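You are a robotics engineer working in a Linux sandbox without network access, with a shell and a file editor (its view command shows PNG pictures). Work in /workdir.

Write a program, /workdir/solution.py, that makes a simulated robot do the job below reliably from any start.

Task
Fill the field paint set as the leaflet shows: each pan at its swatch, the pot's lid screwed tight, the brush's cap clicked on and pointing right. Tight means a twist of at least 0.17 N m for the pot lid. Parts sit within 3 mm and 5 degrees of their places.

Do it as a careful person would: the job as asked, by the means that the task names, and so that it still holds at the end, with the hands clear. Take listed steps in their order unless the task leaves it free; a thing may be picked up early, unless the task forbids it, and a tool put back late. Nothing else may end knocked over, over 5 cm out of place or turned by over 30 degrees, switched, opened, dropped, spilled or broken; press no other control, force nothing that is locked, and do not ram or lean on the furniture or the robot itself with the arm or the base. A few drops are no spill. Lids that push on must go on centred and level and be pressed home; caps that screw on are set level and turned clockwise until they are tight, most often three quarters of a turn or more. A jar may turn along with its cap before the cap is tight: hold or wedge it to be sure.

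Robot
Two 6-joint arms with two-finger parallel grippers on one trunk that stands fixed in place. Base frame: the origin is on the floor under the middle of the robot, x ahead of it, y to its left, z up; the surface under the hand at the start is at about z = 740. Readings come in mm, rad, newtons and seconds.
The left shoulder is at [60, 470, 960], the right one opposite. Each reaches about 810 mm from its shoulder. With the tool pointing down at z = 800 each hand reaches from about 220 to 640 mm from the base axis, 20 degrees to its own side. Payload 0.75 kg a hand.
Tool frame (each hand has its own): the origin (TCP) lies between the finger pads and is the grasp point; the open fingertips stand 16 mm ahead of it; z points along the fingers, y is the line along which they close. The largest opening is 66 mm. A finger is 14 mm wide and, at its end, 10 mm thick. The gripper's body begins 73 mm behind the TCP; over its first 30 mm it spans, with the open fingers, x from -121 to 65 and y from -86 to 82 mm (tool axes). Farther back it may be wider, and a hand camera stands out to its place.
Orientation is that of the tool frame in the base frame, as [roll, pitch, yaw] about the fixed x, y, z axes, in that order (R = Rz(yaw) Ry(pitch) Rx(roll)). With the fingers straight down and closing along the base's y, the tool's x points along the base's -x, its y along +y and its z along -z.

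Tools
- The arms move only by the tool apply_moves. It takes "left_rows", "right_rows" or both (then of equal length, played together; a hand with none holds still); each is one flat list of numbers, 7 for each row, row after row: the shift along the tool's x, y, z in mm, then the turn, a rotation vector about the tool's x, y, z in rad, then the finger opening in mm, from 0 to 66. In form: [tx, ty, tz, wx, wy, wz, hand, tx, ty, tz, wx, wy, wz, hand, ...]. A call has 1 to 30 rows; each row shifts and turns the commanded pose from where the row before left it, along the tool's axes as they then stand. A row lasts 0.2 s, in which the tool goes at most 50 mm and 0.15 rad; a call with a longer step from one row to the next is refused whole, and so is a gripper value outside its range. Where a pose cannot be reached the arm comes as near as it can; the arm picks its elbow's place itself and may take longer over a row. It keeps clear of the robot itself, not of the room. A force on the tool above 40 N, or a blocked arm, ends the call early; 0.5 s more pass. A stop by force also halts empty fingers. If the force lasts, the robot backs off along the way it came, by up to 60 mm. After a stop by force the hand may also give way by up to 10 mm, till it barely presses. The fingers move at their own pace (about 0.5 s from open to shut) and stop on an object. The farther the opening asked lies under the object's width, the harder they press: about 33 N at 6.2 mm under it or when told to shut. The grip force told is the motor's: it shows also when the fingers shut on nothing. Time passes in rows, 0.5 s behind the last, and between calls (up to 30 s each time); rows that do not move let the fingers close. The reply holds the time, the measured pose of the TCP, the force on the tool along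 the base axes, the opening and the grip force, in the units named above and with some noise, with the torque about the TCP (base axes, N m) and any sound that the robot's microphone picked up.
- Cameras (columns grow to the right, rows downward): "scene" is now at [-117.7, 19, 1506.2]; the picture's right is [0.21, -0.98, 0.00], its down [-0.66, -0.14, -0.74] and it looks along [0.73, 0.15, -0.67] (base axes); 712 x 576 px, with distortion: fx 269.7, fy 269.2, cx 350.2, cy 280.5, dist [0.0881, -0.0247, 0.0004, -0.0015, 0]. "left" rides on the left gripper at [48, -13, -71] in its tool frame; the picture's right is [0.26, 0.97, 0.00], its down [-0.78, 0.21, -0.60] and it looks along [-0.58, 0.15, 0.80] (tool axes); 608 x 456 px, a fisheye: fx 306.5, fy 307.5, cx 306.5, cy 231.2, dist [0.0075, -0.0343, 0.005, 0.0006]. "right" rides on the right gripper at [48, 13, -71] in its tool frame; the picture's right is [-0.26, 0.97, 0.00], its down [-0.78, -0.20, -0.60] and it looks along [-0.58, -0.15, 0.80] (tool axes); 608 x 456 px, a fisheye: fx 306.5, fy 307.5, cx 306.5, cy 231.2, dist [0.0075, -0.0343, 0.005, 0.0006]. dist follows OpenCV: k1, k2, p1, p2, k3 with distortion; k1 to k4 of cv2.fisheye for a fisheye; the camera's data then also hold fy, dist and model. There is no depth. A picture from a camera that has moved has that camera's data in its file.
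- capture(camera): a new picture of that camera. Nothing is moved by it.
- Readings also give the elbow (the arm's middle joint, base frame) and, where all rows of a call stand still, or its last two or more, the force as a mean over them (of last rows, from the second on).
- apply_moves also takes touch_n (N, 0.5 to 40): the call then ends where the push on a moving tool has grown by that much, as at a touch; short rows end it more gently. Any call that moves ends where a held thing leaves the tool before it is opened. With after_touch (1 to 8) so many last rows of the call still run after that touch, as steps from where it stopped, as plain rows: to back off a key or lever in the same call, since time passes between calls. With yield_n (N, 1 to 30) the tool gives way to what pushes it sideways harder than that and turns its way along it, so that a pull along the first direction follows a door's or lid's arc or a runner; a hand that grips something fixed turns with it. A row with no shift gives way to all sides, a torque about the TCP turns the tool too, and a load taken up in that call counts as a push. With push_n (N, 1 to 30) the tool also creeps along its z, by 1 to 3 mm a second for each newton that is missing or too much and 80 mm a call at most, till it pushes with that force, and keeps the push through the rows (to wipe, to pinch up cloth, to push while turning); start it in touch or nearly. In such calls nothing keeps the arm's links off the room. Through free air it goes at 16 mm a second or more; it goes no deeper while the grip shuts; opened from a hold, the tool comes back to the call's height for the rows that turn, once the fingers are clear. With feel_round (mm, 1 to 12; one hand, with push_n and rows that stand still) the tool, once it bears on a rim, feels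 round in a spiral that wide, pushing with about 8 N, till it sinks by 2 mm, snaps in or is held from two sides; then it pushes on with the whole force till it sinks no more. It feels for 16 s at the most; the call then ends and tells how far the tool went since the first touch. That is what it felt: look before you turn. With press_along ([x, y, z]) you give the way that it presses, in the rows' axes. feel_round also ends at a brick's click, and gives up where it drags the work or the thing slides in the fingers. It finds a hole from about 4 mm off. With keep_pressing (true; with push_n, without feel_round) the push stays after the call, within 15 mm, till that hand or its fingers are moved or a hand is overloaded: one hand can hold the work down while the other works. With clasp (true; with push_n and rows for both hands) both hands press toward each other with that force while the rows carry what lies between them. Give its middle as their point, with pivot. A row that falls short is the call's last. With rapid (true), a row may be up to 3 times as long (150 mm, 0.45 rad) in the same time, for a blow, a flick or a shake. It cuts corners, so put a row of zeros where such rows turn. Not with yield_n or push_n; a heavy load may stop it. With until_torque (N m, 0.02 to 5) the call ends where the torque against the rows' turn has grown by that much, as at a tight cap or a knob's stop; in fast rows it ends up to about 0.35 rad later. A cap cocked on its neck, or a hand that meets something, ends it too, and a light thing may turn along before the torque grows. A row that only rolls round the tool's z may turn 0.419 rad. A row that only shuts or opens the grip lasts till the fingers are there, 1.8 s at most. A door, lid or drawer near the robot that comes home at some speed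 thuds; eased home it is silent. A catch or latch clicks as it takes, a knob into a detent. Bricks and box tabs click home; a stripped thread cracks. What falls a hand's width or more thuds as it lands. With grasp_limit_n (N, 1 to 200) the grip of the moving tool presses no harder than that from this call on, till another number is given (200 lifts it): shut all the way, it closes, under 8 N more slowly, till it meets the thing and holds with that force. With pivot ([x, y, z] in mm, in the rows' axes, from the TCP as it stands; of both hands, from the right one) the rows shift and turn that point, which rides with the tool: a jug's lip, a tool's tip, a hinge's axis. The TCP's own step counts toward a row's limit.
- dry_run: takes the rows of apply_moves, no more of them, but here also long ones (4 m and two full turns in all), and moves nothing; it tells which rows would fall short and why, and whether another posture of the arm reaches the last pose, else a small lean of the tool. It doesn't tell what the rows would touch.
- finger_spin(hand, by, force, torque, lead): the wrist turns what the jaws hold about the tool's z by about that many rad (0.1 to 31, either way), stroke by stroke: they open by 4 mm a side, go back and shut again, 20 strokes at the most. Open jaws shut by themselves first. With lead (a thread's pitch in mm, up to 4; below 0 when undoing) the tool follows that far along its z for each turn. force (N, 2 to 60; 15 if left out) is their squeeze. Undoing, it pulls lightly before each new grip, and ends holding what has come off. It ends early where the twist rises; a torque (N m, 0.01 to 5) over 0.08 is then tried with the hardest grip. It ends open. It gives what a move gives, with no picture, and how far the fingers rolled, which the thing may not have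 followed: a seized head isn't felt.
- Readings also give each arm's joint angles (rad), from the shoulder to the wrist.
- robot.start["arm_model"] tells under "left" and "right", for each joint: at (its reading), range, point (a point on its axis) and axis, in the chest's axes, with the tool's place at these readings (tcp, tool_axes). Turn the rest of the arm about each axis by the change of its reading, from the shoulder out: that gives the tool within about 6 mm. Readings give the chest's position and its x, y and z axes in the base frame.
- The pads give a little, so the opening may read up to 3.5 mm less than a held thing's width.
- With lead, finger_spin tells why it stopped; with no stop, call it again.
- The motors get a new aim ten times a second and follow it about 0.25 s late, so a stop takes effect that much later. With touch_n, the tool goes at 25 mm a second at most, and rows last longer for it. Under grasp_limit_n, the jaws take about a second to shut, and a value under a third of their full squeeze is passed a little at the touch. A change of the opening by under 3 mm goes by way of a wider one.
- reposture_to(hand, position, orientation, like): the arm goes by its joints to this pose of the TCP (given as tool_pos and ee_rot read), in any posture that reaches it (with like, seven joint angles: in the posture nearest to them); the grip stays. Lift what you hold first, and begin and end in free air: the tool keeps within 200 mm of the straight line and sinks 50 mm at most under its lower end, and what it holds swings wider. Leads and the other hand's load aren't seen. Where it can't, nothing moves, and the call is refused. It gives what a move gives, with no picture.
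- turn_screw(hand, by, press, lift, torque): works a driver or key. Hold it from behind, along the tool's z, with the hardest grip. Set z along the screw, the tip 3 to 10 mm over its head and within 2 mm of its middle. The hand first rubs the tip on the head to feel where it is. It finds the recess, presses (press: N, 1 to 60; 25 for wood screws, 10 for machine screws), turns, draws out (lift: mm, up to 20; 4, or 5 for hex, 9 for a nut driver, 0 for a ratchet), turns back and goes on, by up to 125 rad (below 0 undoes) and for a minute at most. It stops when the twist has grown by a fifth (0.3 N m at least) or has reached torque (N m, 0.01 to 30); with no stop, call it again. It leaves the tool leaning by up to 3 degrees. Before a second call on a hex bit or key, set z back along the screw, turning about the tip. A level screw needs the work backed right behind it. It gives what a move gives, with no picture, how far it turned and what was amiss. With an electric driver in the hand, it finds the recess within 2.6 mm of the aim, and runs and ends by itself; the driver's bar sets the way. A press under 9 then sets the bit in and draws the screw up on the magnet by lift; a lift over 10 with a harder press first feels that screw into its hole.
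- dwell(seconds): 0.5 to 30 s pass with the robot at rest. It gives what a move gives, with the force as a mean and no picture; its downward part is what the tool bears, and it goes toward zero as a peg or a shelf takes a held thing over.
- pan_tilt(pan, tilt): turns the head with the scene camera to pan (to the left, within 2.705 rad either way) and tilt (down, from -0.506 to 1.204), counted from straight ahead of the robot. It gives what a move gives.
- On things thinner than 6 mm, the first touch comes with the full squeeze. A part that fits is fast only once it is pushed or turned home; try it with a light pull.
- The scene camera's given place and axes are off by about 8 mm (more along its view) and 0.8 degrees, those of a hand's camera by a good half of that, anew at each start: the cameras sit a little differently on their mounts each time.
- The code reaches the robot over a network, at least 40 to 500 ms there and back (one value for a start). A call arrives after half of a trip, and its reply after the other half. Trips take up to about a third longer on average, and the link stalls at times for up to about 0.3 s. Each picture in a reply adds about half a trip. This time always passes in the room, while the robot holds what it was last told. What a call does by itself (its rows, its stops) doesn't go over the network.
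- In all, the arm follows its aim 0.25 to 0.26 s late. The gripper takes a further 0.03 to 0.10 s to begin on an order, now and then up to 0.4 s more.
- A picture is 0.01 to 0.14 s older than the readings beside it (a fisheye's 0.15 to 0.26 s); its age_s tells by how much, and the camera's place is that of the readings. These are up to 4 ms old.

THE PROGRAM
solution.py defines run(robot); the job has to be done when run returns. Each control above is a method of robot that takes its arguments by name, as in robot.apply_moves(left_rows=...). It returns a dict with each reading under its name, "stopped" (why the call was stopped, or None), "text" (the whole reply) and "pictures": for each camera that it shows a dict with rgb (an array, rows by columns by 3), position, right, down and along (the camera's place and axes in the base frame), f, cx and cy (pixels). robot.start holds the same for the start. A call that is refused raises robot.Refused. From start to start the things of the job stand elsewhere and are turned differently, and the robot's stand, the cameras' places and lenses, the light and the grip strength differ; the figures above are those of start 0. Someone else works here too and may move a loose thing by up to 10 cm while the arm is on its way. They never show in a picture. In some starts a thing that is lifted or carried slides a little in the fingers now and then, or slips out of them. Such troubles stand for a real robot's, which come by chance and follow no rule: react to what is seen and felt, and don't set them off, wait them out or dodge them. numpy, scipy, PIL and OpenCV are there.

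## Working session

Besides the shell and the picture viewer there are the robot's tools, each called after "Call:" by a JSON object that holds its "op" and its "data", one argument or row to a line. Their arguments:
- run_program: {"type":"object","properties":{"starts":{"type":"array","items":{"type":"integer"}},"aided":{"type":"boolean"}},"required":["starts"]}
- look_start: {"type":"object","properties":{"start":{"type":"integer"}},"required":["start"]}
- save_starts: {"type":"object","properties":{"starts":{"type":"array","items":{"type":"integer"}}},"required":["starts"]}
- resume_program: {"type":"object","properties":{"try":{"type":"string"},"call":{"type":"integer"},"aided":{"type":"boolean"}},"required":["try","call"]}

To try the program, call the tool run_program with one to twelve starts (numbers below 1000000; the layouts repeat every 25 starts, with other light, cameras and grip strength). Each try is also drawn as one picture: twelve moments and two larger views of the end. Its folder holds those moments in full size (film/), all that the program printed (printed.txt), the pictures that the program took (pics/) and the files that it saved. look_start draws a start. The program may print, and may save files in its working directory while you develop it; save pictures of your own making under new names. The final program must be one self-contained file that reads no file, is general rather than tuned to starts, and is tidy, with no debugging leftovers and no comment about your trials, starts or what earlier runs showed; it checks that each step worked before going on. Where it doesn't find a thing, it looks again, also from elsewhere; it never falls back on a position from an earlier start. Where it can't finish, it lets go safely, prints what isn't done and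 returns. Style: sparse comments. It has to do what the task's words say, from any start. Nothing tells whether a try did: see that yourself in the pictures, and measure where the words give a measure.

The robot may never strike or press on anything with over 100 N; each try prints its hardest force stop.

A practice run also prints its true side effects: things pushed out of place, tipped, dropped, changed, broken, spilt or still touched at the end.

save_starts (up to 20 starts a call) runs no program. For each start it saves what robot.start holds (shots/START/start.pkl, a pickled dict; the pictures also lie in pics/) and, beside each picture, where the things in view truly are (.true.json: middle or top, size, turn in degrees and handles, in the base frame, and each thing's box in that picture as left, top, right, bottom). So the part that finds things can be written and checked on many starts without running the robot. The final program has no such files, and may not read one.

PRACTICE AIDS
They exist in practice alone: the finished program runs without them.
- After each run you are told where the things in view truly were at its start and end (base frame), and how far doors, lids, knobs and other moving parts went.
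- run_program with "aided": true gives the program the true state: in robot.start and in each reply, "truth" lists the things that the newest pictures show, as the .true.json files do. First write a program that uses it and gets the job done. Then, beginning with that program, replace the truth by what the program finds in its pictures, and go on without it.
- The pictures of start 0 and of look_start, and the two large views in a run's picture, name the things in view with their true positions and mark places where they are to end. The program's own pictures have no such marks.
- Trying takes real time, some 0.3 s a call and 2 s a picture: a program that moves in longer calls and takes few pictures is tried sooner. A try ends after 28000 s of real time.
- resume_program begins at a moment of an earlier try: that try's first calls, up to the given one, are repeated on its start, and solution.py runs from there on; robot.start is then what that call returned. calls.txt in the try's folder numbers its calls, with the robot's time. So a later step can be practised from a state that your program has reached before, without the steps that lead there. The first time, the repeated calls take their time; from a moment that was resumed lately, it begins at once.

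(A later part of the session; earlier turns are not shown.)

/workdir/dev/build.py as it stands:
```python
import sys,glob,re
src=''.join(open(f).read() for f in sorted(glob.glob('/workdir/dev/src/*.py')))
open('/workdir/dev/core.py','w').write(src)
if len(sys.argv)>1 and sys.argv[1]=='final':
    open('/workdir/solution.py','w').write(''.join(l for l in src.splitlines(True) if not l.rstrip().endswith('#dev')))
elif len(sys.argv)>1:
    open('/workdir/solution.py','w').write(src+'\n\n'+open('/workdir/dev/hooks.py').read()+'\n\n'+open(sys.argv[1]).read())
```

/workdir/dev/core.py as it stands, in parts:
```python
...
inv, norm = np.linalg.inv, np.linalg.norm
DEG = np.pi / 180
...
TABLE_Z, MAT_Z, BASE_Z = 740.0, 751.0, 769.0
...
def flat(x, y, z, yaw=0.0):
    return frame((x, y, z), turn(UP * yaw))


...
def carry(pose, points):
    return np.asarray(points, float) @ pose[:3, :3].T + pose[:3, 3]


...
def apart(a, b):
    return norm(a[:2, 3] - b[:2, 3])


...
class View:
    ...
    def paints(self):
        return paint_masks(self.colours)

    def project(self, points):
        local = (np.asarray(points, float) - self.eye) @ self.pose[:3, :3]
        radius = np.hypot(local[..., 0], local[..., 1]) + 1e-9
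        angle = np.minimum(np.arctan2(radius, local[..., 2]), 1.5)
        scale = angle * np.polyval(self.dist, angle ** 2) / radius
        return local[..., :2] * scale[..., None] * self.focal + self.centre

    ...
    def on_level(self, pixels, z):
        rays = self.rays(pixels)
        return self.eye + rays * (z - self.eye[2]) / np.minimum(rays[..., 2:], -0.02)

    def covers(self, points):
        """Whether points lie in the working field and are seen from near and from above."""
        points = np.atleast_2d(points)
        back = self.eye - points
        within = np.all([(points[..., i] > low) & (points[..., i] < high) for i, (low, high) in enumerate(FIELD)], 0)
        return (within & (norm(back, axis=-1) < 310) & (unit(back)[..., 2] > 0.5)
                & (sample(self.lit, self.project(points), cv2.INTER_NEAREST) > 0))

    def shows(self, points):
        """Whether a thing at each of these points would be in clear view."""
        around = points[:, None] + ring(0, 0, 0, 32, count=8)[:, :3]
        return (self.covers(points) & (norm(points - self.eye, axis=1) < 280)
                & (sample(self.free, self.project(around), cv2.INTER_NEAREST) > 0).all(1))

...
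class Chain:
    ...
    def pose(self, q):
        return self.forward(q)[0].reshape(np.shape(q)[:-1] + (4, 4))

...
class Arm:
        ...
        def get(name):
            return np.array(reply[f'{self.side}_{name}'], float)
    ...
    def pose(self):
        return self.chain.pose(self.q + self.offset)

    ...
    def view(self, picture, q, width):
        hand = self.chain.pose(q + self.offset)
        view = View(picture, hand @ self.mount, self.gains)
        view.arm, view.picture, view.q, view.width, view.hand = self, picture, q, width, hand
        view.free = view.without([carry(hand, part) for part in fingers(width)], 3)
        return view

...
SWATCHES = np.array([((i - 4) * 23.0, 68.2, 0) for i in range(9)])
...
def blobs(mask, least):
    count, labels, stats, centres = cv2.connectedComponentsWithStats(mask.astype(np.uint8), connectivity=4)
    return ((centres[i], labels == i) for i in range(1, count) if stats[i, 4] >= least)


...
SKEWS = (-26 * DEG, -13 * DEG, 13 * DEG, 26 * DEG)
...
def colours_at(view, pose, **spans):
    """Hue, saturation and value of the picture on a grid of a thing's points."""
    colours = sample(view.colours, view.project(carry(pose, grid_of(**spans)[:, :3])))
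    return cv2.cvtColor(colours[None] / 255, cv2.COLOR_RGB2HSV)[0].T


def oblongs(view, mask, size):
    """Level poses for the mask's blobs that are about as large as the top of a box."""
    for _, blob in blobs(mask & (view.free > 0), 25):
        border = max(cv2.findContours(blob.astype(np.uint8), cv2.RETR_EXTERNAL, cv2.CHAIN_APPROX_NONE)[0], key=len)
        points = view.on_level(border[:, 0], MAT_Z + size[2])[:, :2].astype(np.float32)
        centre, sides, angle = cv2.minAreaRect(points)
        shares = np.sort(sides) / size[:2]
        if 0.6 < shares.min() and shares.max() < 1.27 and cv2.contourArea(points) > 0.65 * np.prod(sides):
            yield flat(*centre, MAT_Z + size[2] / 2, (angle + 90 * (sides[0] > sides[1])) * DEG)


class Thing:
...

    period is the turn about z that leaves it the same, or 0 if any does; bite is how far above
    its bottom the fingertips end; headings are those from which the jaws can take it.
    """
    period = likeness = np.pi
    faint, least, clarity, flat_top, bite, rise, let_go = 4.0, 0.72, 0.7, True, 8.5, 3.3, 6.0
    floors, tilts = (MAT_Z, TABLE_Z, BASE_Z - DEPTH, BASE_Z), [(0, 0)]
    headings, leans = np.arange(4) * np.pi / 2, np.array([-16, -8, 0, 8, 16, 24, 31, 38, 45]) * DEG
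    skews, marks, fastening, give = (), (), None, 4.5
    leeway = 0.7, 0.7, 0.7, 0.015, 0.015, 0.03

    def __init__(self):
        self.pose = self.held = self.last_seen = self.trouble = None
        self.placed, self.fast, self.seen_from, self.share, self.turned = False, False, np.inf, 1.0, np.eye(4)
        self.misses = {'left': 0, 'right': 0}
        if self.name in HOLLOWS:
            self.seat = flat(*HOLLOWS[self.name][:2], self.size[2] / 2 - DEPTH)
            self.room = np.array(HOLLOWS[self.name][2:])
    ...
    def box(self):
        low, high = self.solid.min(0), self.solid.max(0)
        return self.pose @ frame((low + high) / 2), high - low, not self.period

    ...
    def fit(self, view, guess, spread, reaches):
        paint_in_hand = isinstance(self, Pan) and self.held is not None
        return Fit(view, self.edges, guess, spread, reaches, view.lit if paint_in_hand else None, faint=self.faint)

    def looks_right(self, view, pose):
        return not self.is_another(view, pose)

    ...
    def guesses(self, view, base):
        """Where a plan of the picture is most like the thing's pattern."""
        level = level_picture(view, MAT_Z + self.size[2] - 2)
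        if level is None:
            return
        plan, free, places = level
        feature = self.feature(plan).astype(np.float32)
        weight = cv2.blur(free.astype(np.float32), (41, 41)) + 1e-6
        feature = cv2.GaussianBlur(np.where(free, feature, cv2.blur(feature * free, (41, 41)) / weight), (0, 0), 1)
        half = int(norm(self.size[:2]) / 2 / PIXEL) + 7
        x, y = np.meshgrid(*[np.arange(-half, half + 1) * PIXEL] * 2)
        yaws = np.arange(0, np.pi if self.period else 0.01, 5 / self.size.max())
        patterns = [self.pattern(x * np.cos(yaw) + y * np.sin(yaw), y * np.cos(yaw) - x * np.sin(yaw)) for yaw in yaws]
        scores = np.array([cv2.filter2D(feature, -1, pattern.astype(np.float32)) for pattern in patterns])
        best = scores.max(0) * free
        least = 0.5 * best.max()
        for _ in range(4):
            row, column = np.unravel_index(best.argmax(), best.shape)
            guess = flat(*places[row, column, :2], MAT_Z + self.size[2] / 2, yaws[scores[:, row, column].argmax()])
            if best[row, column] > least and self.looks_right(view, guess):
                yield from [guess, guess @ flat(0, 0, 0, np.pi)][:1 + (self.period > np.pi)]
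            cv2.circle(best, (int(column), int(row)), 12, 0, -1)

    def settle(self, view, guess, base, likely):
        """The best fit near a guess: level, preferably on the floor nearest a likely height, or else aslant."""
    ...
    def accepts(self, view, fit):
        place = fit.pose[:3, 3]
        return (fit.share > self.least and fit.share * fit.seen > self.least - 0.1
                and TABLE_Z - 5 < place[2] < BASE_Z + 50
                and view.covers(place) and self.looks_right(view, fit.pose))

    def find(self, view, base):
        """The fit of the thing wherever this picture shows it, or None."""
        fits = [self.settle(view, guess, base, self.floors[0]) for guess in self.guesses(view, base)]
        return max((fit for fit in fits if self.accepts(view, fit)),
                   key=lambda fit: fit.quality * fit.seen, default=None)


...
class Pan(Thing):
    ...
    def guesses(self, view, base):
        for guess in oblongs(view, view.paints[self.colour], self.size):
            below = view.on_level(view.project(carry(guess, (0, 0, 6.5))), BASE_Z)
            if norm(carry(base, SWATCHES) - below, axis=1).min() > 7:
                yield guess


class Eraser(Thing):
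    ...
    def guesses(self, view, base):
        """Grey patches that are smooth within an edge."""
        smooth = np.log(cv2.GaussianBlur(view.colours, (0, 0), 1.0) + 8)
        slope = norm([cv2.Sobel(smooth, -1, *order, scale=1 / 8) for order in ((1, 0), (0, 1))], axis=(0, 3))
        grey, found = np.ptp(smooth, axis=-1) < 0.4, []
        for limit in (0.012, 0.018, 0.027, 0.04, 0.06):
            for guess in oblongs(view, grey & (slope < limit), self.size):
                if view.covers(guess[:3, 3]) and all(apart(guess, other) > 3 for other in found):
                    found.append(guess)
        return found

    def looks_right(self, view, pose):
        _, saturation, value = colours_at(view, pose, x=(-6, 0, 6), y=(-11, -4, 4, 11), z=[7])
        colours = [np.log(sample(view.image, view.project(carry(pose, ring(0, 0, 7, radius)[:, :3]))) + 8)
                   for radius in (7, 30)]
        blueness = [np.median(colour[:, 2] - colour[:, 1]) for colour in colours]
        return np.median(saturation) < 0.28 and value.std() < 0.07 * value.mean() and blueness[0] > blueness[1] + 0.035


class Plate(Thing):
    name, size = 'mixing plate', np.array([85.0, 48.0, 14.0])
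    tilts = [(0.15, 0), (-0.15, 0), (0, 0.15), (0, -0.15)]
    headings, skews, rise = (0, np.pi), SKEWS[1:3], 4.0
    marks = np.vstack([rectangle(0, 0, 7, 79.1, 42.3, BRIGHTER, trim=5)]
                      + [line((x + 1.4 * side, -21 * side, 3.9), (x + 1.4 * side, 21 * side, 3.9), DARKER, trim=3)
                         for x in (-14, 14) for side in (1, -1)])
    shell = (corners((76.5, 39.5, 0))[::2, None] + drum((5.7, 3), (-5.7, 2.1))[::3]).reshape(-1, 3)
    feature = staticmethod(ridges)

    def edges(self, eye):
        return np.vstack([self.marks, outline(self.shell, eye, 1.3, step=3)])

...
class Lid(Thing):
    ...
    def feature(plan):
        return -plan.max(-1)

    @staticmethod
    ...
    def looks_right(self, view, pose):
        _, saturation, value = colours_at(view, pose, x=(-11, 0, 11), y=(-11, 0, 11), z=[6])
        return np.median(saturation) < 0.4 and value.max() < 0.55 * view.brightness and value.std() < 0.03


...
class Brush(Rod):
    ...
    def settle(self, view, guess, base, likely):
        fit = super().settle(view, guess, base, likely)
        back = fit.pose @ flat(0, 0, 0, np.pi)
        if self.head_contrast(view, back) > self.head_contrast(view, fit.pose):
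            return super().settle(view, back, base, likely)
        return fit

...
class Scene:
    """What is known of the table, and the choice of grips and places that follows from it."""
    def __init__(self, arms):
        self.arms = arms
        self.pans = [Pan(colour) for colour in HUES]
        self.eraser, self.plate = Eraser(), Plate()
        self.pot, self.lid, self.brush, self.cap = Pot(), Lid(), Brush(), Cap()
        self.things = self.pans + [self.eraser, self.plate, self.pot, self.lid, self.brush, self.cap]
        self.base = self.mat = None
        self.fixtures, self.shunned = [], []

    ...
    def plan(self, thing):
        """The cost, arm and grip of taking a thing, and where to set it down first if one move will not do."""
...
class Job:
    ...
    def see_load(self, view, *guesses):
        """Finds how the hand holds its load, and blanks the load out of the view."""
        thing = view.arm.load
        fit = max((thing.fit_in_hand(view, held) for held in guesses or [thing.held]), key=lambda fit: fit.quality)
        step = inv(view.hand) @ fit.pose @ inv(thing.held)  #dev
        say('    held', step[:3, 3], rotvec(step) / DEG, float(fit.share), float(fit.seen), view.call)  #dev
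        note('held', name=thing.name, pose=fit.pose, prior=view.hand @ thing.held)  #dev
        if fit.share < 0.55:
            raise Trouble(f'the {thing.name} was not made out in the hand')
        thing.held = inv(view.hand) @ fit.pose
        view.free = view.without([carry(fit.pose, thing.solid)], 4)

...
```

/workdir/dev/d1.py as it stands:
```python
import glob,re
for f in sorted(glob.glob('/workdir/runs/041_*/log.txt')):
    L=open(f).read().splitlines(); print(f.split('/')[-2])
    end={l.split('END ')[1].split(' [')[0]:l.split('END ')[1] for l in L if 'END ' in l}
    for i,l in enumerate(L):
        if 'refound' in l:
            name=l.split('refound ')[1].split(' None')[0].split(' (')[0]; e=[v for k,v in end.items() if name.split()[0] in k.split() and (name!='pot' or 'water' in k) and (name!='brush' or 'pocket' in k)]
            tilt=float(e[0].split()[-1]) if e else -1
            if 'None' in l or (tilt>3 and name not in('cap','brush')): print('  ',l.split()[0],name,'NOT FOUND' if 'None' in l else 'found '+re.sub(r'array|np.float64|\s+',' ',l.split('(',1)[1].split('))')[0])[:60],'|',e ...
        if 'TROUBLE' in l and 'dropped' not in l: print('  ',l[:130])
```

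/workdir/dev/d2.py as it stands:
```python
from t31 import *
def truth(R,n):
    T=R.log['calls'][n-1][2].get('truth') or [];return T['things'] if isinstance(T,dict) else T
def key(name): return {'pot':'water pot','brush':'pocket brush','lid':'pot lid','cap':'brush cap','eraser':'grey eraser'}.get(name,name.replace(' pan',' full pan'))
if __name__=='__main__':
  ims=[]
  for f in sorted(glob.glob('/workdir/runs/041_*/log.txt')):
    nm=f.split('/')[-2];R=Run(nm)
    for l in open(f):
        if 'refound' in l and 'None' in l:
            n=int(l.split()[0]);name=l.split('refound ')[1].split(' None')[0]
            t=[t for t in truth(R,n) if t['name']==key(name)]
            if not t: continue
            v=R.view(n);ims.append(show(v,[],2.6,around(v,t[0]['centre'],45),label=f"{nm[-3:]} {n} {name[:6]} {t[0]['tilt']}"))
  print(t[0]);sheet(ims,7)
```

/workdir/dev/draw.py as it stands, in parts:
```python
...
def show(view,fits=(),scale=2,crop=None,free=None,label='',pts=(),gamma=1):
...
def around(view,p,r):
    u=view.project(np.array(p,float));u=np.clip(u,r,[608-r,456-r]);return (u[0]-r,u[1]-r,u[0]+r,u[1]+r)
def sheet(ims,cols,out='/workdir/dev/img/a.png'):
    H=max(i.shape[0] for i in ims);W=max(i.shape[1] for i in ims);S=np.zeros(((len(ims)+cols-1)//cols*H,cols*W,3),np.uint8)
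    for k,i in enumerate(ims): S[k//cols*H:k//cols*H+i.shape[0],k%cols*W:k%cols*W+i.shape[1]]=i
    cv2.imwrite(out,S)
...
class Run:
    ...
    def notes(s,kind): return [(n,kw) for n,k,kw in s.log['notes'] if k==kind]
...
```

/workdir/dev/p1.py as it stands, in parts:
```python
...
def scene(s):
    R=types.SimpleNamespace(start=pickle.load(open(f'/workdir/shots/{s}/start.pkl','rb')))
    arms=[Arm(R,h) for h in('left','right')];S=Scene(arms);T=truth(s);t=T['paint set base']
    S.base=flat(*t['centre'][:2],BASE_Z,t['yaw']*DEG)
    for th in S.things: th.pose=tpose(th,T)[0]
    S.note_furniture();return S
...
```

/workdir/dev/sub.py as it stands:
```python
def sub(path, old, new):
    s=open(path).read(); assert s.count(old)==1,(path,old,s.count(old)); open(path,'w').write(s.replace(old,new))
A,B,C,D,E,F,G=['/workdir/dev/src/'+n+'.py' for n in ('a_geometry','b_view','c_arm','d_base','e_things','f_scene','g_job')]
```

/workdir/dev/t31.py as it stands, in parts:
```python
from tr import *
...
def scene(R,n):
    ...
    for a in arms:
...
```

```bash
cd /workdir/dev; export OMP_NUM_THREADS=1 OPENBLAS_NUM_THREADS=1; cat draw.py; python3 d1.py; cat > d4.py <<'E'
from d2 import *
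import core
L=[]
for f in sorted(glob.glob('/workdir/runs/041_*/log.txt')):
    nm=f.split('/')[-2];R=Run(nm)
    n0=[n for n,kw in R.notes('scene') if kw['fixtures']][0]
    for n in [n for n in R.views if n>n0][::2]:
        v=R.view(n);s=scene(R,n);T={t['name']:t for t in truth(R,n)}
        for p in s.pans:
            for _,blob in blobs(v.paints[p.colour]&(v.free>0),25):
                border=max(cv2.findContours(blob.astype(np.uint8), cv2.RETR_EXTERNAL, cv2.CHAIN_APPROX_NONE)[0], key=len)
                pts=v.on_level(border[:,0],MAT_Z+13)[:,:2].astype(np.float32);c,sides,a=cv2.minAreaRect(pts);sh=np.sort(sides)/p.size[:2]
                if not(0.6<sh.min() and sh.max()<1.4 and cv2.contourArea(pts)>0.65*np.prod(sides)): continue
                px=v.project(np.r_[c,MAT_Z+13]);below=v.on_level(px,BASE_Z);d=norm(carry(s.base,SWATCHES)-below,axis=1)
                if d.min()>7 or not v.covers(below): continue
                t=T.get(key(p.name));real=t is not None and norm(v.project(np.array(t['centre'])+(0,0,6.5))-px)<14 and t['tilt']<20
                L.append((real,sh[0],sh[1],d.argmin()==s.pans.index(p)))
L=np.array(L,float)
for r in(0,1):
    x=L[L[:,0]==r];print(r,len(x),np.percentile(x[:,1],(0,5,50,95,99,100)).round(2),np.percentile(x[:,2],(0,5,50,95,99,100)).round(2),x[:,3].mean())
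E
timeout 550 python3 d4.py
```

```text
import cv2,numpy as np
from core import *
def show(view,fits=(),scale=2,crop=None,free=None,label='',pts=(),gamma=1):
    im=255*(view.image[:,:,::-1]/255)**gamma
    f=view.free if free is None else free
    im=im.astype(np.uint8).copy()
    x0,y0,x1,y1=crop or (0,0,608,456)
    x0,y0=max(0,int(x0)),max(0,int(y0));x1,y1=min(608,int(x1)),min(456,int(y1))
    im=cv2.resize(im[y0:y1,x0:x1],None,fx=scale,fy=scale,interpolation=cv2.INTER_CUBIC)
    fm=cv2.resize(f[y0:y1,x0:x1],(im.shape[1],im.shape[0]),interpolation=cv2.INTER_NEAREST)
    cv2.drawContours(im,cv2.findContours(fm,cv2.RETR_LIST,cv2.CHAIN_APPROX_NONE)[0],-1,(255,0,255),1)
    def dot(u,c,r=1.5): cv2.circle(im,tuple((((u-[x0,y0]+0.5)*scale-0.5)*8).round().astype(int).tolist()),int(r*8),c,-1,cv2.LINE_AA,3)
    for fit in fits:
        if fit is None or not hasattr(fit,'edges'): continue
        for u,g in zip(view.project(carry(fit.pose,fit.edges[:,:3])),fit.good): dot(u,(0,200,0) if g else (0,0,255),1.2)
    for p in pts:
        for u in view.project(np.atleast_2d(p)): dot(u,(255,255,0),1.2)
    im=im[::-1,::-1].copy()
    cv2.putText(im,label,(4,14),0,0.5,(0,0,0),3);cv2.putText(im,label,(4,14),0,0.5,(0,255,255),1)
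    return im
def around(view,p,r):
    u=view.project(np.array(p,float));u=np.clip(u,r,[608-r,456-r]);return (u[0]-r,u[1]-r,u[0]+r,u[1]+r)
def sheet(ims,cols,out='/workdir/dev/img/a.png'):
    H=max(i.shape[0] for i in ims);W=max(i.shape[1] for i in ims);S=np.zeros(((len(ims)+cols-1)//cols*H,cols*W,3),np.uint8)
    for k,i in enumerate(ims): S[k//cols*H:k//cols*H+i.shape[0],k%cols*W:k%cols*W+i.shape[1]]=i
    cv2.imwrite(out,S)
np.set_printoptions(precision=2,suppress=True,linewidth=170)
import pickle,glob
class Run:
    def __init__(s,name):
        s.dir=sorted(glob.glob(f'/workdir/runs/{name}*'))[0];s.log=pickle.load(open(s.dir+'/log.pkl','rb'));s.start=s.log['start']
        s.arms={h:Arm(s,h) for h in('left','right')}
        s.views={n-(s.log['calls'][n-1][0]!='capture'):kw for n,k,kw in s.log['notes'] if k=='view'}
        F=sorted((f for f in glob.glob(s.dir+'/pics/*.png') if not f.split('/')[-1].startswith('000')),key=lambda f:int(f.split('/')[-1].split('_')[0]))
        s.files=dict(zip([i+1 for i,c in enumerate(s.log['calls']) if c[0]=='capture'],F))
    def notes(s,kind): return [(n,kw) for n,k,kw in s.log['notes'] if k==kind]
    def view(s,n,final=False):
        kw=s.views[n];a=s.arms[kw['side']];src=[k for k in s.views.values() if k['side']==kw['side']][-1] if final else kw
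        a.offset,a.mount=src['offset'],frame((2.7*(int(s.dir.split('/')[-1][:3])<25),0,0))@src['mount']
        pic=dict(s.log['calls'][n-1][2]['pictures'][kw['side']]);pic['rgb']=cv2.imread(s.files[n])[:,:,::-1]
        v=a.view(pic,kw['q'],kw['width']);v.hand=v.pose@inv(a.mount);v.call=n;return v
041_start300
   56 yellow pan NOT FOUND | 461.0, 153.0, 775.0] -103.00 0
   82 red pan found  ([432.24, 127.39, 770.18]),  (0.15947879323032382 | 435.0, 124.0, 774.0] -94.00 14
   124 blue pan NOT FOUND | 453.0, -123.0, 757.0] 162.00 180
   138 teal pan NOT FOUND | 491.0, 48.0, 760.0] 177.00 90
   155 green pan NOT FOUND | ?
   168 brown pan NOT FOUND | 421.0, -10.0, 776.0] -4.00 90
   210 mixing plate found  ([527.76, 197.44, 765.66]),  (20.229481539876005 | 530.0, 194.0, 766.0] 127.00 21
   236 lid NOT FOUND | 372.0, -15.0, 775.0] 59.00 0
041_start302
   84 red pan NOT FOUND | 504.0, 13.0, 760.0] 42.00 90
   164 green pan NOT FOUND | 505.0, -135.0, 757.0] 146.00 180
   177 brown pan NOT FOUND | 450.0, -125.0, 775.0] -95.00 0
   221 mixing plate found  ([473.36, 58.47, 766.82]),  (28.141338188445868 | 474.0, 56.0, 769.0] -5.00 30
041_start305
   69 orange pan NOT FOUND | 436.0, 50.0, 778.0] -61.00 90
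   169 brown pan NOT FOUND | 523.0, 34.0, 757.0] -94.00 180
   282 pot NOT FOUND | 329.0, -125.0, 771.0] 127.00 95
041_start308
   56 yellow pan NOT FOUND | 475.0, -28.0, 760.0] -87.00 90
   100 pink pan NOT FOUND | 471.0, -105.0, 757.0] -115.00 180
   126 blue pan NOT FOUND | 381.0, -108.0, 777.0] 114.00 83
   141 teal pan NOT FOUND | 443.0, -30.0, 757.0] -40.00 180
   160 green pan NOT FOUND | 456.0, -126.0, 766.0] -4.00 90
   232 pot NOT FOUND | ?
041_start310
   56 yellow pan NOT FOUND | 491.0, 44.0, 766.0] 146.00 90
   71 orange pan NOT FOUND | 441.0, -4.0, 778.0] 118.00 90
   98 pink pan NOT FOUND | 530.0, -72.0, 766.0] 110.00 90
   216 mixing plate found  ([377.65, 153.45, 769.81]),  (14.886181880236634 | 373.0, 161.0, 770.0] -6.00 15
   230 pot found  ([ 361.69, -120.18, 788.99]),  (14.036847132826583 | 361.0, -113.0, 788.0] 96.00 15
   243  521s   TROUBLE no way was found to bring the brush to its place
   246  527s   TROUBLE no way was found to bring the cap to its place
041_start313
   109 purple pan NOT FOUND | 404.0, -104.0, 775.0] -108.00 0
   137 teal pan NOT FOUND | 408.0, -65.0, 775.0] 63.00 180
   163  354s   TROUBLE the fingers did not get down beside the brown pan
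   175  373s   TROUBLE the fingers did not get down beside the eraser
   233 lid NOT FOUND | 342.0, -211.0, 775.0] -105.00 0
041_start317
   57 yellow pan NOT FOUND | 520.0, 115.0, 760.0] -52.00 90
   105 pink pan NOT FOUND | 454.0, -34.0, 775.0] 96.00 0
   154 teal pan NOT FOUND | 487.0, 85.0, 760.0] 65.00 90
   168 green pan NOT FOUND | 497.0, -116.0, 757.0] 74.00 180
   202 eraser found  ([359.87, -98.66, 769.51]),  (0.11334548066655754 | 363.0, -99.0, 774.0] -113.00 9
   230 mixing plate found  ([473.02, 147.03, 766.67]),  (12.500421192638417 | 479.0, 144.0, 767.0] 76.00 13
   255 lid NOT FOUND | 413.0, -205.0, 757.0] -159.00 0
041_start318
   171 brown pan NOT FOUND | 454.0, -73.0, 775.0] -83.00 0
   184 eraser NOT FOUND | 485.0, -125.0, 774.0] -145.00 9
   212 mixing plate found  ([561.46, 281.93, 753.14]),  (8.503099571824567 | 561.0, 282.0, 754.0] -49.00 9
0 316 [0.61 0.74 0.87 0.93 0.95 0.95] [0.6  0.6  0.63 0.67 0.7  0.76] 1.0
1 16 [0.74 0.79 0.9  1.05 1.07 1.07] [0.89 0.9  0.96 1.08 1.09 1.09] 0.125
```

```bash
cd /workdir/dev; export OMP_NUM_THREADS=1 OPENBLAS_NUM_THREADS=1; timeout 300 python3 d2.py
```

```text
{'name': 'grey eraser', 'centre': [485.0, -125.0, 774.0], 'size': [24.0, 36.0, 14.0], 'yaw': -145.0, 'tilt': 9, 'foot_top_z': [764.0, 784.0]}
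```

View /workdir/dev/img/a.png

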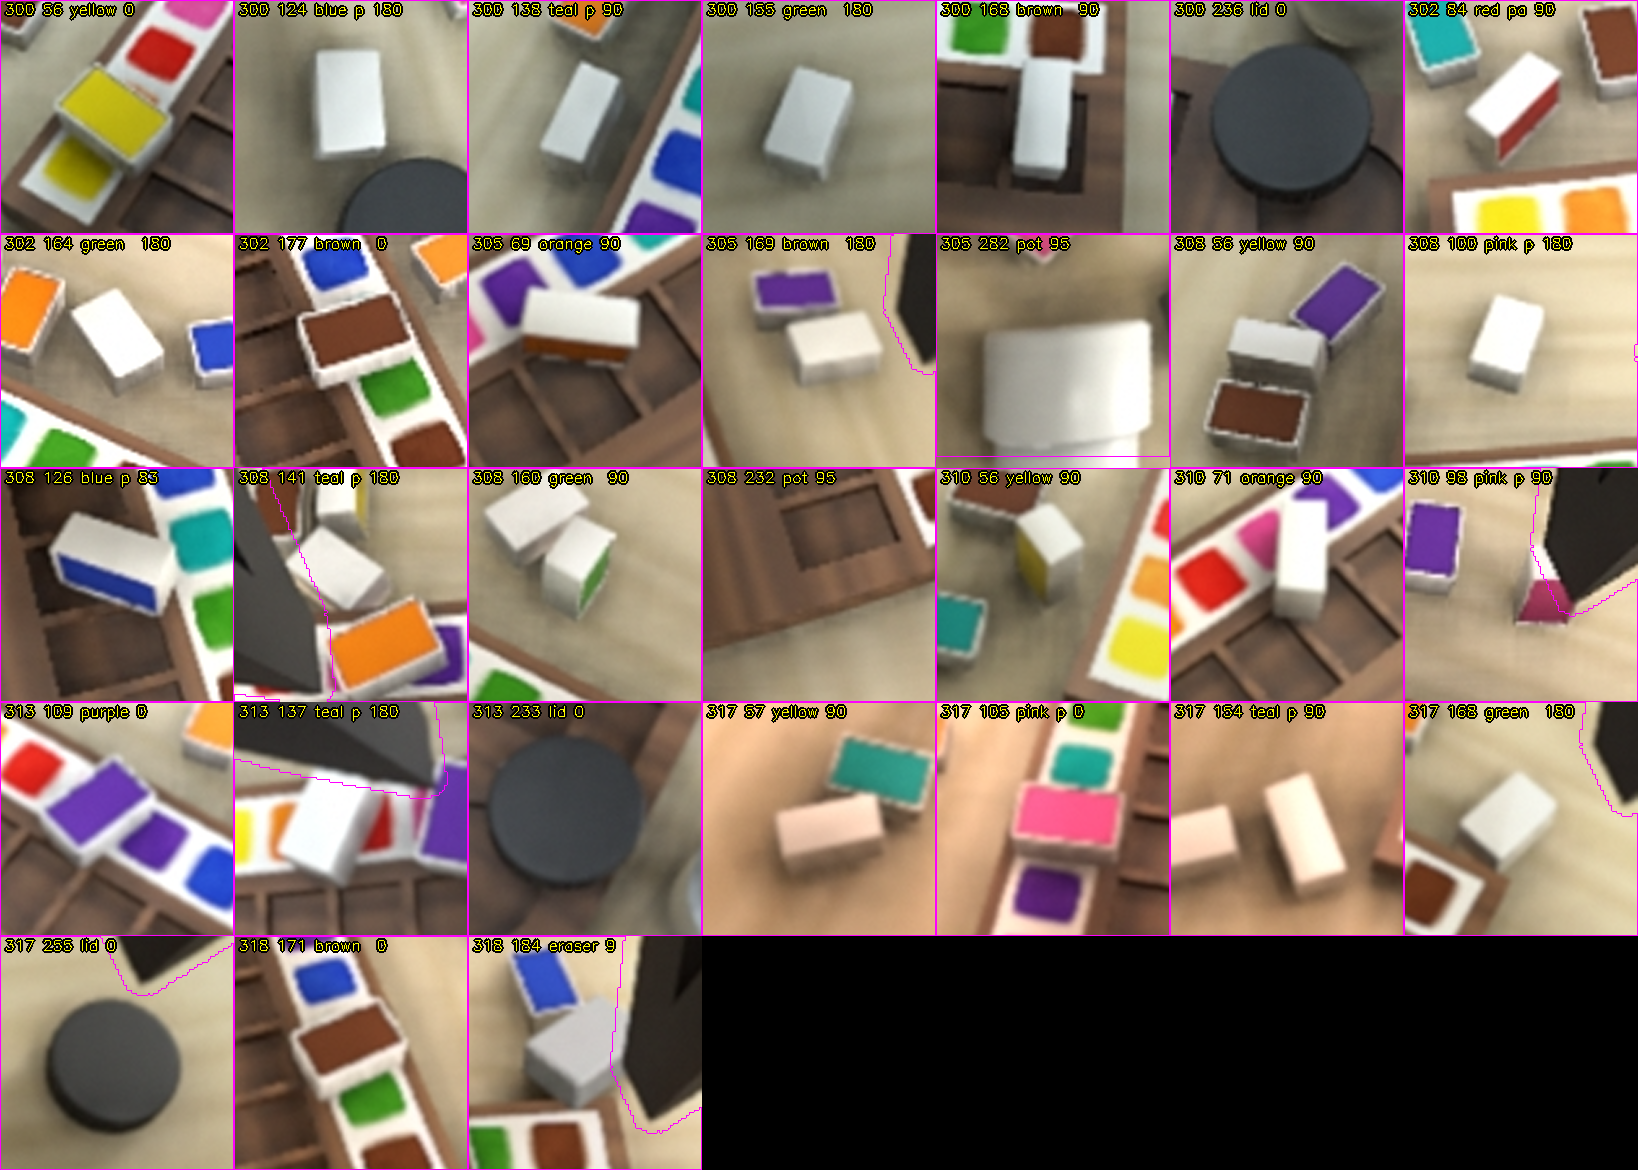

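```bash
cd /workdir/dev; export OMP_NUM_THREADS=1 OPENBLAS_NUM_THREADS=1; cat > p42.py <<'E'
from sub import *
sub(E,'''def oblongs(view, mask, size):
    """Level poses for the mask's blobs that are about as large as the top of a box."""''','''def oblongs(view, mask, size):
    """Level poses for the mask's blobs that are about as large as the top of a box, and their share of its length."""''')
sub(E,"(angle + 90 * (sides[0] > sides[1])) * DEG)\n","(angle + 90 * (sides[0] > sides[1])) * DEG), shares[1]\n")
sub(E,'''        for guess in oblongs(view, view.paints[self.colour], self.size):
            below = view.on_level(view.project(carry(guess, (0, 0, 6.5))), BASE_Z)
            if norm(carry(base, SWATCHES) - below, axis=1).min() > 7:
''','''        """Patches of its paint, less the swatches, which are shorter."""
        for guess, length in oblongs(view, view.paints[self.colour], self.size):
            below = view.on_level(view.project(carry(guess, (0, 0, 6.5))), BASE_Z)
            if length > 0.83 or norm(carry(base, SWATCHES) - below, axis=1).min() > 7:
''')
sub(E,"for guess in oblongs(view, grey & (slope < limit), self.size):","for guess, _ in oblongs(view, grey & (slope < limit), self.size):")
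sub(E,"        return -plan.max(-1)\n","        return -plan.max(-1) - 1.5 * np.ptp(plan, axis=-1)\n")
sub(E,"    skews, marks, fastening, give = (), (), None, 4.5\n","    skews, marks, fastening, give, least_held = (), (), None, 4.5, 0.55\n")
sub(E,"    headings, skews, rise = (0, np.pi), SKEWS[1:3], 4.0\n","    headings, skews, rise, least_held = (0, np.pi), SKEWS[1:3], 4.0, 0.45\n")
sub(G,"if fit.share < 0.55:","if fit.share < thing.least_held:")
E
python3 p42.py; python3 build.py
cat > d5.py <<'E'
# hit rates over the drop runs against the truth
import sys,importlib
from d2 import *
M=importlib.import_module(sys.argv[1]);names=sys.argv[2].split(',');hit={};tot={};wrong=[];miss=[]
for f in sorted(glob.glob('/workdir/runs/041_*/log.txt')):
    nm=f.split('/')[-2];R=Run(nm)
    n0=[n for n,kw in R.notes('scene') if kw['fixtures']][0]
    for n in [n for n in R.views if n>n0][::int(sys.argv[3])]:
        v=R.view(n);s=scene(R,n);T={t['name']:t for t in truth(R,n)}
        for t in M.Scene([]).things:
            if not any(k in t.name for k in names) or t.name in [a and a for a in [kw for m,kw in R.notes('scene') if m<=n][-1]['loads']]: continue
            tr=T.get(key(t.name));fit=t.find(v,s.base);k=t.name.split()[-1]
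            if tr and tr['tilt']<25 and v.shows(np.array([tr['centre']]))[0]:
                tot[k]=tot.get(k,0)+1
                if fit: hit[k]=hit.get(k,0)+1
                else: miss.append((nm[-3:],n,t.name))
            if fit and (not tr or norm(fit.pose[:2,3]-tr['centre'][:2])>20): wrong.append((nm[-3:],n,t.name,round(fit.share,2)))
print(sys.argv[1],hit,tot,'wrong',wrong,'miss',miss[:30])
E
timeout 550 python3 d5.py core_a lid 1 > o1.txt & timeout 550 python3 d5.py core lid 1 > o2.txt; wait; cat o1.txt o2.txt
```

```text
core_a {'lid': 32} {'lid': 53} wrong [] miss [('300', 85, 'lid'), ('300', 90, 'lid'), ('300', 213, 'lid'), ('300', 218, 'lid'), ('300', 226, 'lid'), ('300', 236, 'lid'), ('308', 160, 'lid'), ('308', 179, 'lid'), ('308', 184, 'lid'), ('308', 234, 'lid'), ('310', 59, 'lid'), ('310', 64, 'lid'), ('310', 98, 'lid'), ('313', 233, 'lid'), ('317', 168, 'lid'), ('317', 233, 'lid'), ('318', 61, 'lid'), ('318', 89, 'lid'), ('318', 94, 'lid'), ('318', 100, 'lid'), ('318', 215, 'lid')]
core {'lid': 38} {'lid': 53} wrong [] miss [('300', 85, 'lid'), ('300', 90, 'lid'), ('300', 218, 'lid'), ('300', 226, 'lid'), ('300', 236, 'lid'), ('308', 179, 'lid'), ('308', 184, 'lid'), ('308', 221, 'lid'), ('308', 234, 'lid'), ('310', 59, 'lid'), ('310', 64, 'lid'), ('317', 168, 'lid'), ('317', 233, 'lid'), ('318', 61, 'lid'), ('318', 94, 'lid')]
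```

```bash
cd /workdir/dev; export OMP_NUM_THREADS=1 OPENBLAS_NUM_THREADS=1; cat > d3.py <<'E'
from d2 import *
ims=[];RS={}
for nm,n,_ in [('300', 85, 'lid'), ('300', 90, 'lid'), ('300', 218, 'lid'), ('300', 226, 'lid'), ('300', 236, 'lid'), ('308', 179, 'lid'), ('308', 184, 'lid'), ('308', 221, 'lid'), ('308', 234, 'lid'), ('310', 59, 'lid'), ('310', 64, 'lid'), ('317', 168, 'lid'), ('317', 233, 'lid'), ('318', 61, 'lid'), ('318', 94, 'lid')]:
    R=RS[nm]=RS.get(nm) or Run('041_start'+nm);v=R.view(n);s=scene(R,n);t=Lid();c=np.array([x for x in truth(R,n) if x['name']=='pot lid'][0]['centre'])
    G=list(t.guesses(v,s.base))
    g=flat(*v.on_level(v.project(c+(0,0,6)),MAT_Z+12)[:2],MAT_Z+6)
    f=t.settle(v,g,s.base,MAT_Z);_,sat,val=colours_at(v,f.pose,x=(-11,0,11),y=(-11,0,11),z=[6])
    print(nm,n,[round(apart(g,h)) for h in G],f.pose[:3,3]-c,np.array([f.share,f.seen,np.median(sat),val.max()/v.brightness,val.std()]),t.accepts(v,f),t.looks_right(v,g))
    ims.append(show(v,[f],2,around(v,c,70),gamma=0.7,label=f'{nm} {n}'))
sheet(ims,5)
E
timeout 300 python3 d3.py
```

```text
300 85 [7] [ 0.53  1.98 -0.45] [1.   1.   0.09 0.44 0.03] False False
300 90 [] [ 0.68  1.97 -0.35] [1.   1.   0.09 0.45 0.04] False False
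300 218 [4] [ 2.32  2.   -0.71] [0.68 1.   0.08 0.3  0.01] False True
300 226 [] [ 0.98  3.67 -1.07] [1.   1.   0.06 0.31 0.04] False False
300 236 [160] [-1.94  0.97 -2.05] [0.85 1.   0.08 0.34 0.01] True True
308 179 [] [4.29 4.69 0.77] [1.   1.   0.07 0.3  0.01] True True
308 184 [] [3.88 4.88 0.75] [1.   1.   0.07 0.3  0.  ] True True
308 221 [] [5.43 3.09 0.77] [1.   1.   0.07 0.34 0.01] True True
308 234 [] [2.87 4.53 0.61] [1.   1.   0.06 0.34 0.03] False False
310 59 [] [-0.17 -9.07  0.15] [0.99 1.   0.07 0.5  0.04] False False
310 64 [] [-0.3  -9.16 -0.05] [0.97 1.   0.08 0.5  0.04] False False
317 168 [] [-3.67  1.19 -1.98] [1.   1.   0.06 0.49 0.02] True False
317 233 [] [-1.43  1.07 -1.35] [1.   1.   0.06 0.46 0.03] True False
318 61 [] [-0.87 -2.87  0.06] [1.   1.   0.07 0.45 0.02] [False] True
318 94 [] [-1.11 -1.14  0.93] [0.97 1.   0.05 0.51 0.04] False False
```

View /workdir/dev/img/a.png

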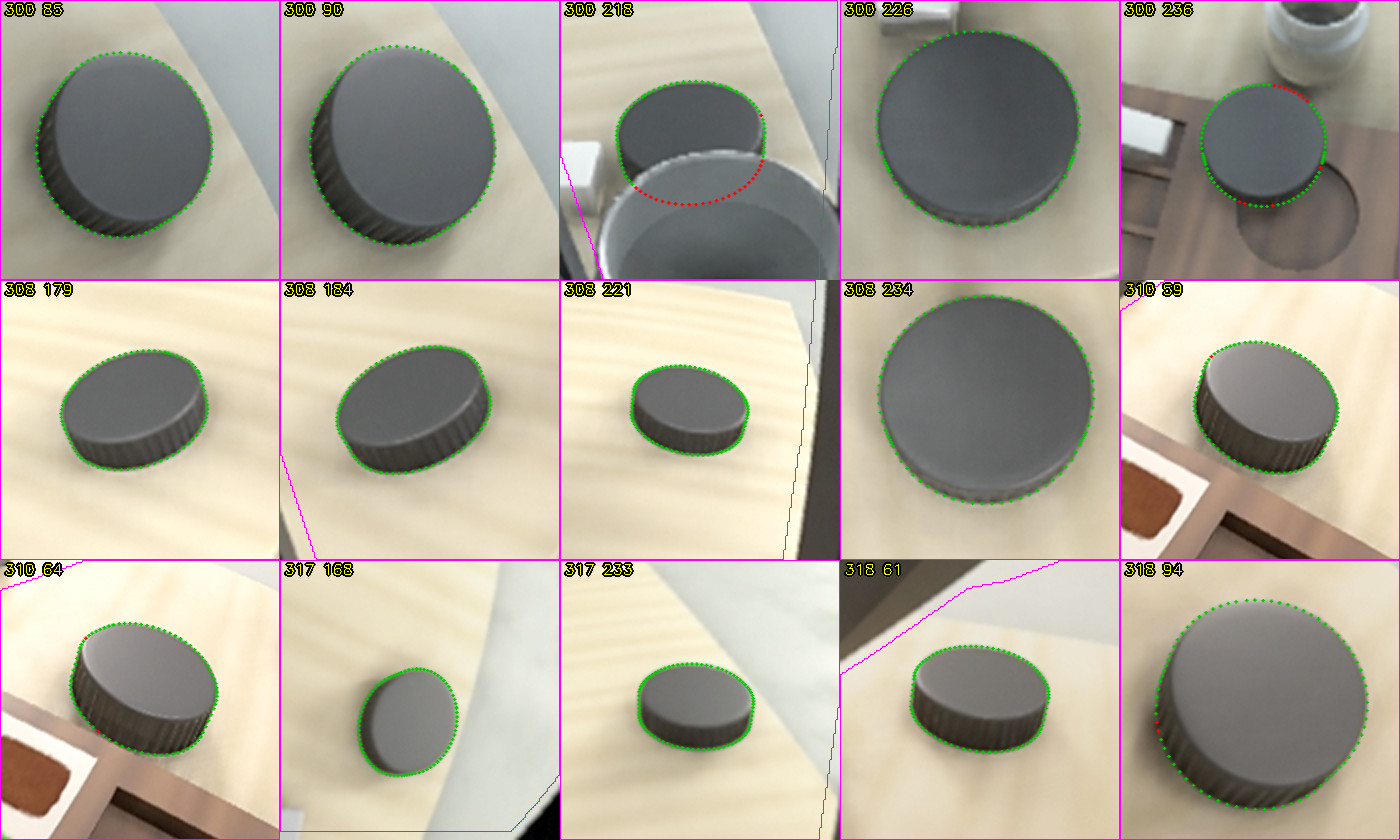

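```bash
cd /workdir/dev; export OMP_NUM_THREADS=1 OPENBLAS_NUM_THREADS=1; cat > p43.py <<'E'
from sub import *
sub(E,'''        _, saturation, value = colours_at(view, pose, x=(-11, 0, 11), y=(-11, 0, 11), z=[6])
        return np.median(saturation) < 0.4 and value.max() < 0.55 * view.brightness and value.std() < 0.03''','''        _, saturation, value = colours_at(view, pose, x=(-9, 0, 9), y=(-9, 0, 9), z=[6])
        return np.median(saturation) < 0.25 and value.max() < 0.6 * view.brightness and value.std() < 0.05''')
sub(E,"least = 0.5 * best.max()\n        for _ in range(4):","least = 0.35 * best.max()\n        for _ in range(6):")
E
python3 p43.py; python3 build.py
timeout 550 python3 c6.py core "1,1,1" 2 > o1.txt & timeout 550 python3 d5.py core lid,pan 1 > o2.txt; wait; cat o1.txt o2.txt
```

```text
['core', '1,1,1'] yellow 29 orange 31 red pa 22 pink p 26 purple 42 blue p 19 teal p 25 green  29 brown  29 eraser 14 mixing 15 pot 21 lid 16 brush 17 cap 6 wrong [('113', 13, 'eraser', 0.78), ('113', 29, 'eraser', 0.91), ('122', 27, 'eraser', 0.75)]
core {'pan': 438, 'lid': 49} {'pan': 453, 'lid': 53} wrong [('300', 168, 'lid', np.float64(0.77)), ('302', 221, 'teal pan', np.float64(0.82)), ('308', 190, 'orange pan', np.float64(0.82)), ('308', 190, 'lid', np.float64(0.72))] miss [('300', 218, 'lid'), ('300', 236, 'lid'), ('300', 251, 'yellow pan'), ('305', 282, 'green pan'), ('308', 64, 'brown pan'), ('308', 89, 'brown pan'), ('310', 59, 'blue pan'), ('310', 64, 'lid'), ('313', 83, 'brown pan'), ('313', 125, 'brown pan'), ('313', 192, 'yellow pan'), ('313', 192, 'brown pan'), ('313', 222, 'green pan'), ('313', 233, 'green pan'), ('317', 43, 'yellow pan'), ('317', 60, 'brown pan'), ('317', 171, 'orange pan'), ('318', 61, 'lid'), ('318', 228, 'pink pan')]
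```

```bash
cd /workdir/dev; export OMP_NUM_THREADS=1 OPENBLAS_NUM_THREADS=1; cat > d6.py <<'E'
from d2 import *
import sys
ims=[];RS={}
for nm,n,name in eval(sys.argv[1]):
    R=RS[nm]=RS.get(nm) or Run('041_start'+nm);v=R.view(n);s=scene(R,n);t=[t for t in Scene([]).things if t.name==name][0]
    f=t.find(v,s.base);tr=[x for x in truth(R,n) if x['name']==key(name)]
    print(nm,n,name,f and f.pose[:3,3],tr and (tr[0]['centre'],tr[0]['tilt']))
    ims.append(show(v,[f],2.5,around(v,f.pose[:3,3] if f else tr[0]['centre'],60),gamma=0.8,label=f'{nm} {n} {name}'))
sheet(ims,5)
E
timeout 300 python3 d6.py "[('300', 168, 'lid'), ('302', 221, 'teal pan'), ('308', 190, 'orange pan'), ('308', 190, 'lid'),('300', 236, 'lid'), ('300', 251, 'yellow pan'), ('305', 282, 'green pan'), ('308', 64, 'brown pan'), ('308', 89, 'brown pan'), ('310', 59, 'blue pan'), ('313', 83, 'brown pan'), ('313', 125, 'brown pan'), ('313', 192, 'yellow pan'), ('313', 192, 'brown pan'), ('313', 222, 'green pan'), ('313', 233, 'green pan'), ('317', 43, 'yellow pan'), ('317', 60, 'brown pan'), ('317', 171, 'orange pan'), ('318', 228, 'pink pan')]"
```

```text
300 168 lid [ 380.89 -185.7   745.22] ([457.0, -166.0, 757.0], 0)
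302 221 teal pan [480.06 -68.09 747.08] ([465.0, -51.0, 775.0], 0)
308 190 orange pan [430.66 -33.94 747.02] ([407.0, -47.0, 775.0], 0)
308 190 lid [ 290.95 -276.94  745.25] ([441.0, -278.0, 757.0], 0)
300 236 lid None ([372.0, -15.0, 775.0], 0)
300 251 yellow pan None ([461.0, 153.0, 775.0], 0)
305 282 green pan None ([428.0, -11.0, 775.0], 0)
308 64 brown pan None ([470.0, -6.0, 757.0], 0)
308 89 brown pan None ([470.0, -6.0, 757.0], 0)
310 59 blue pan None ([572.0, -161.0, 757.0], 0)
313 83 brown pan None ([470.0, -8.0, 757.0], 0)
313 125 brown pan None ([470.0, -8.0, 757.0], 0)
313 192 yellow pan None ([498.0, -32.0, 757.0], 0)
313 192 brown pan None ([470.0, -8.0, 757.0], 0)
313 222 green pan None ([391.0, -186.0, 775.0], 0)
313 233 green pan None ([391.0, -186.0, 775.0], 0)
317 43 yellow pan None ([582.0, 14.0, 757.0], 0)
317 60 brown pan None ([516.0, 39.0, 757.0], 0)
317 171 orange pan None ([520.0, -65.0, 757.0], 0)
318 228 pink pan None ([493.0, -130.0, 757.0], 0)
```

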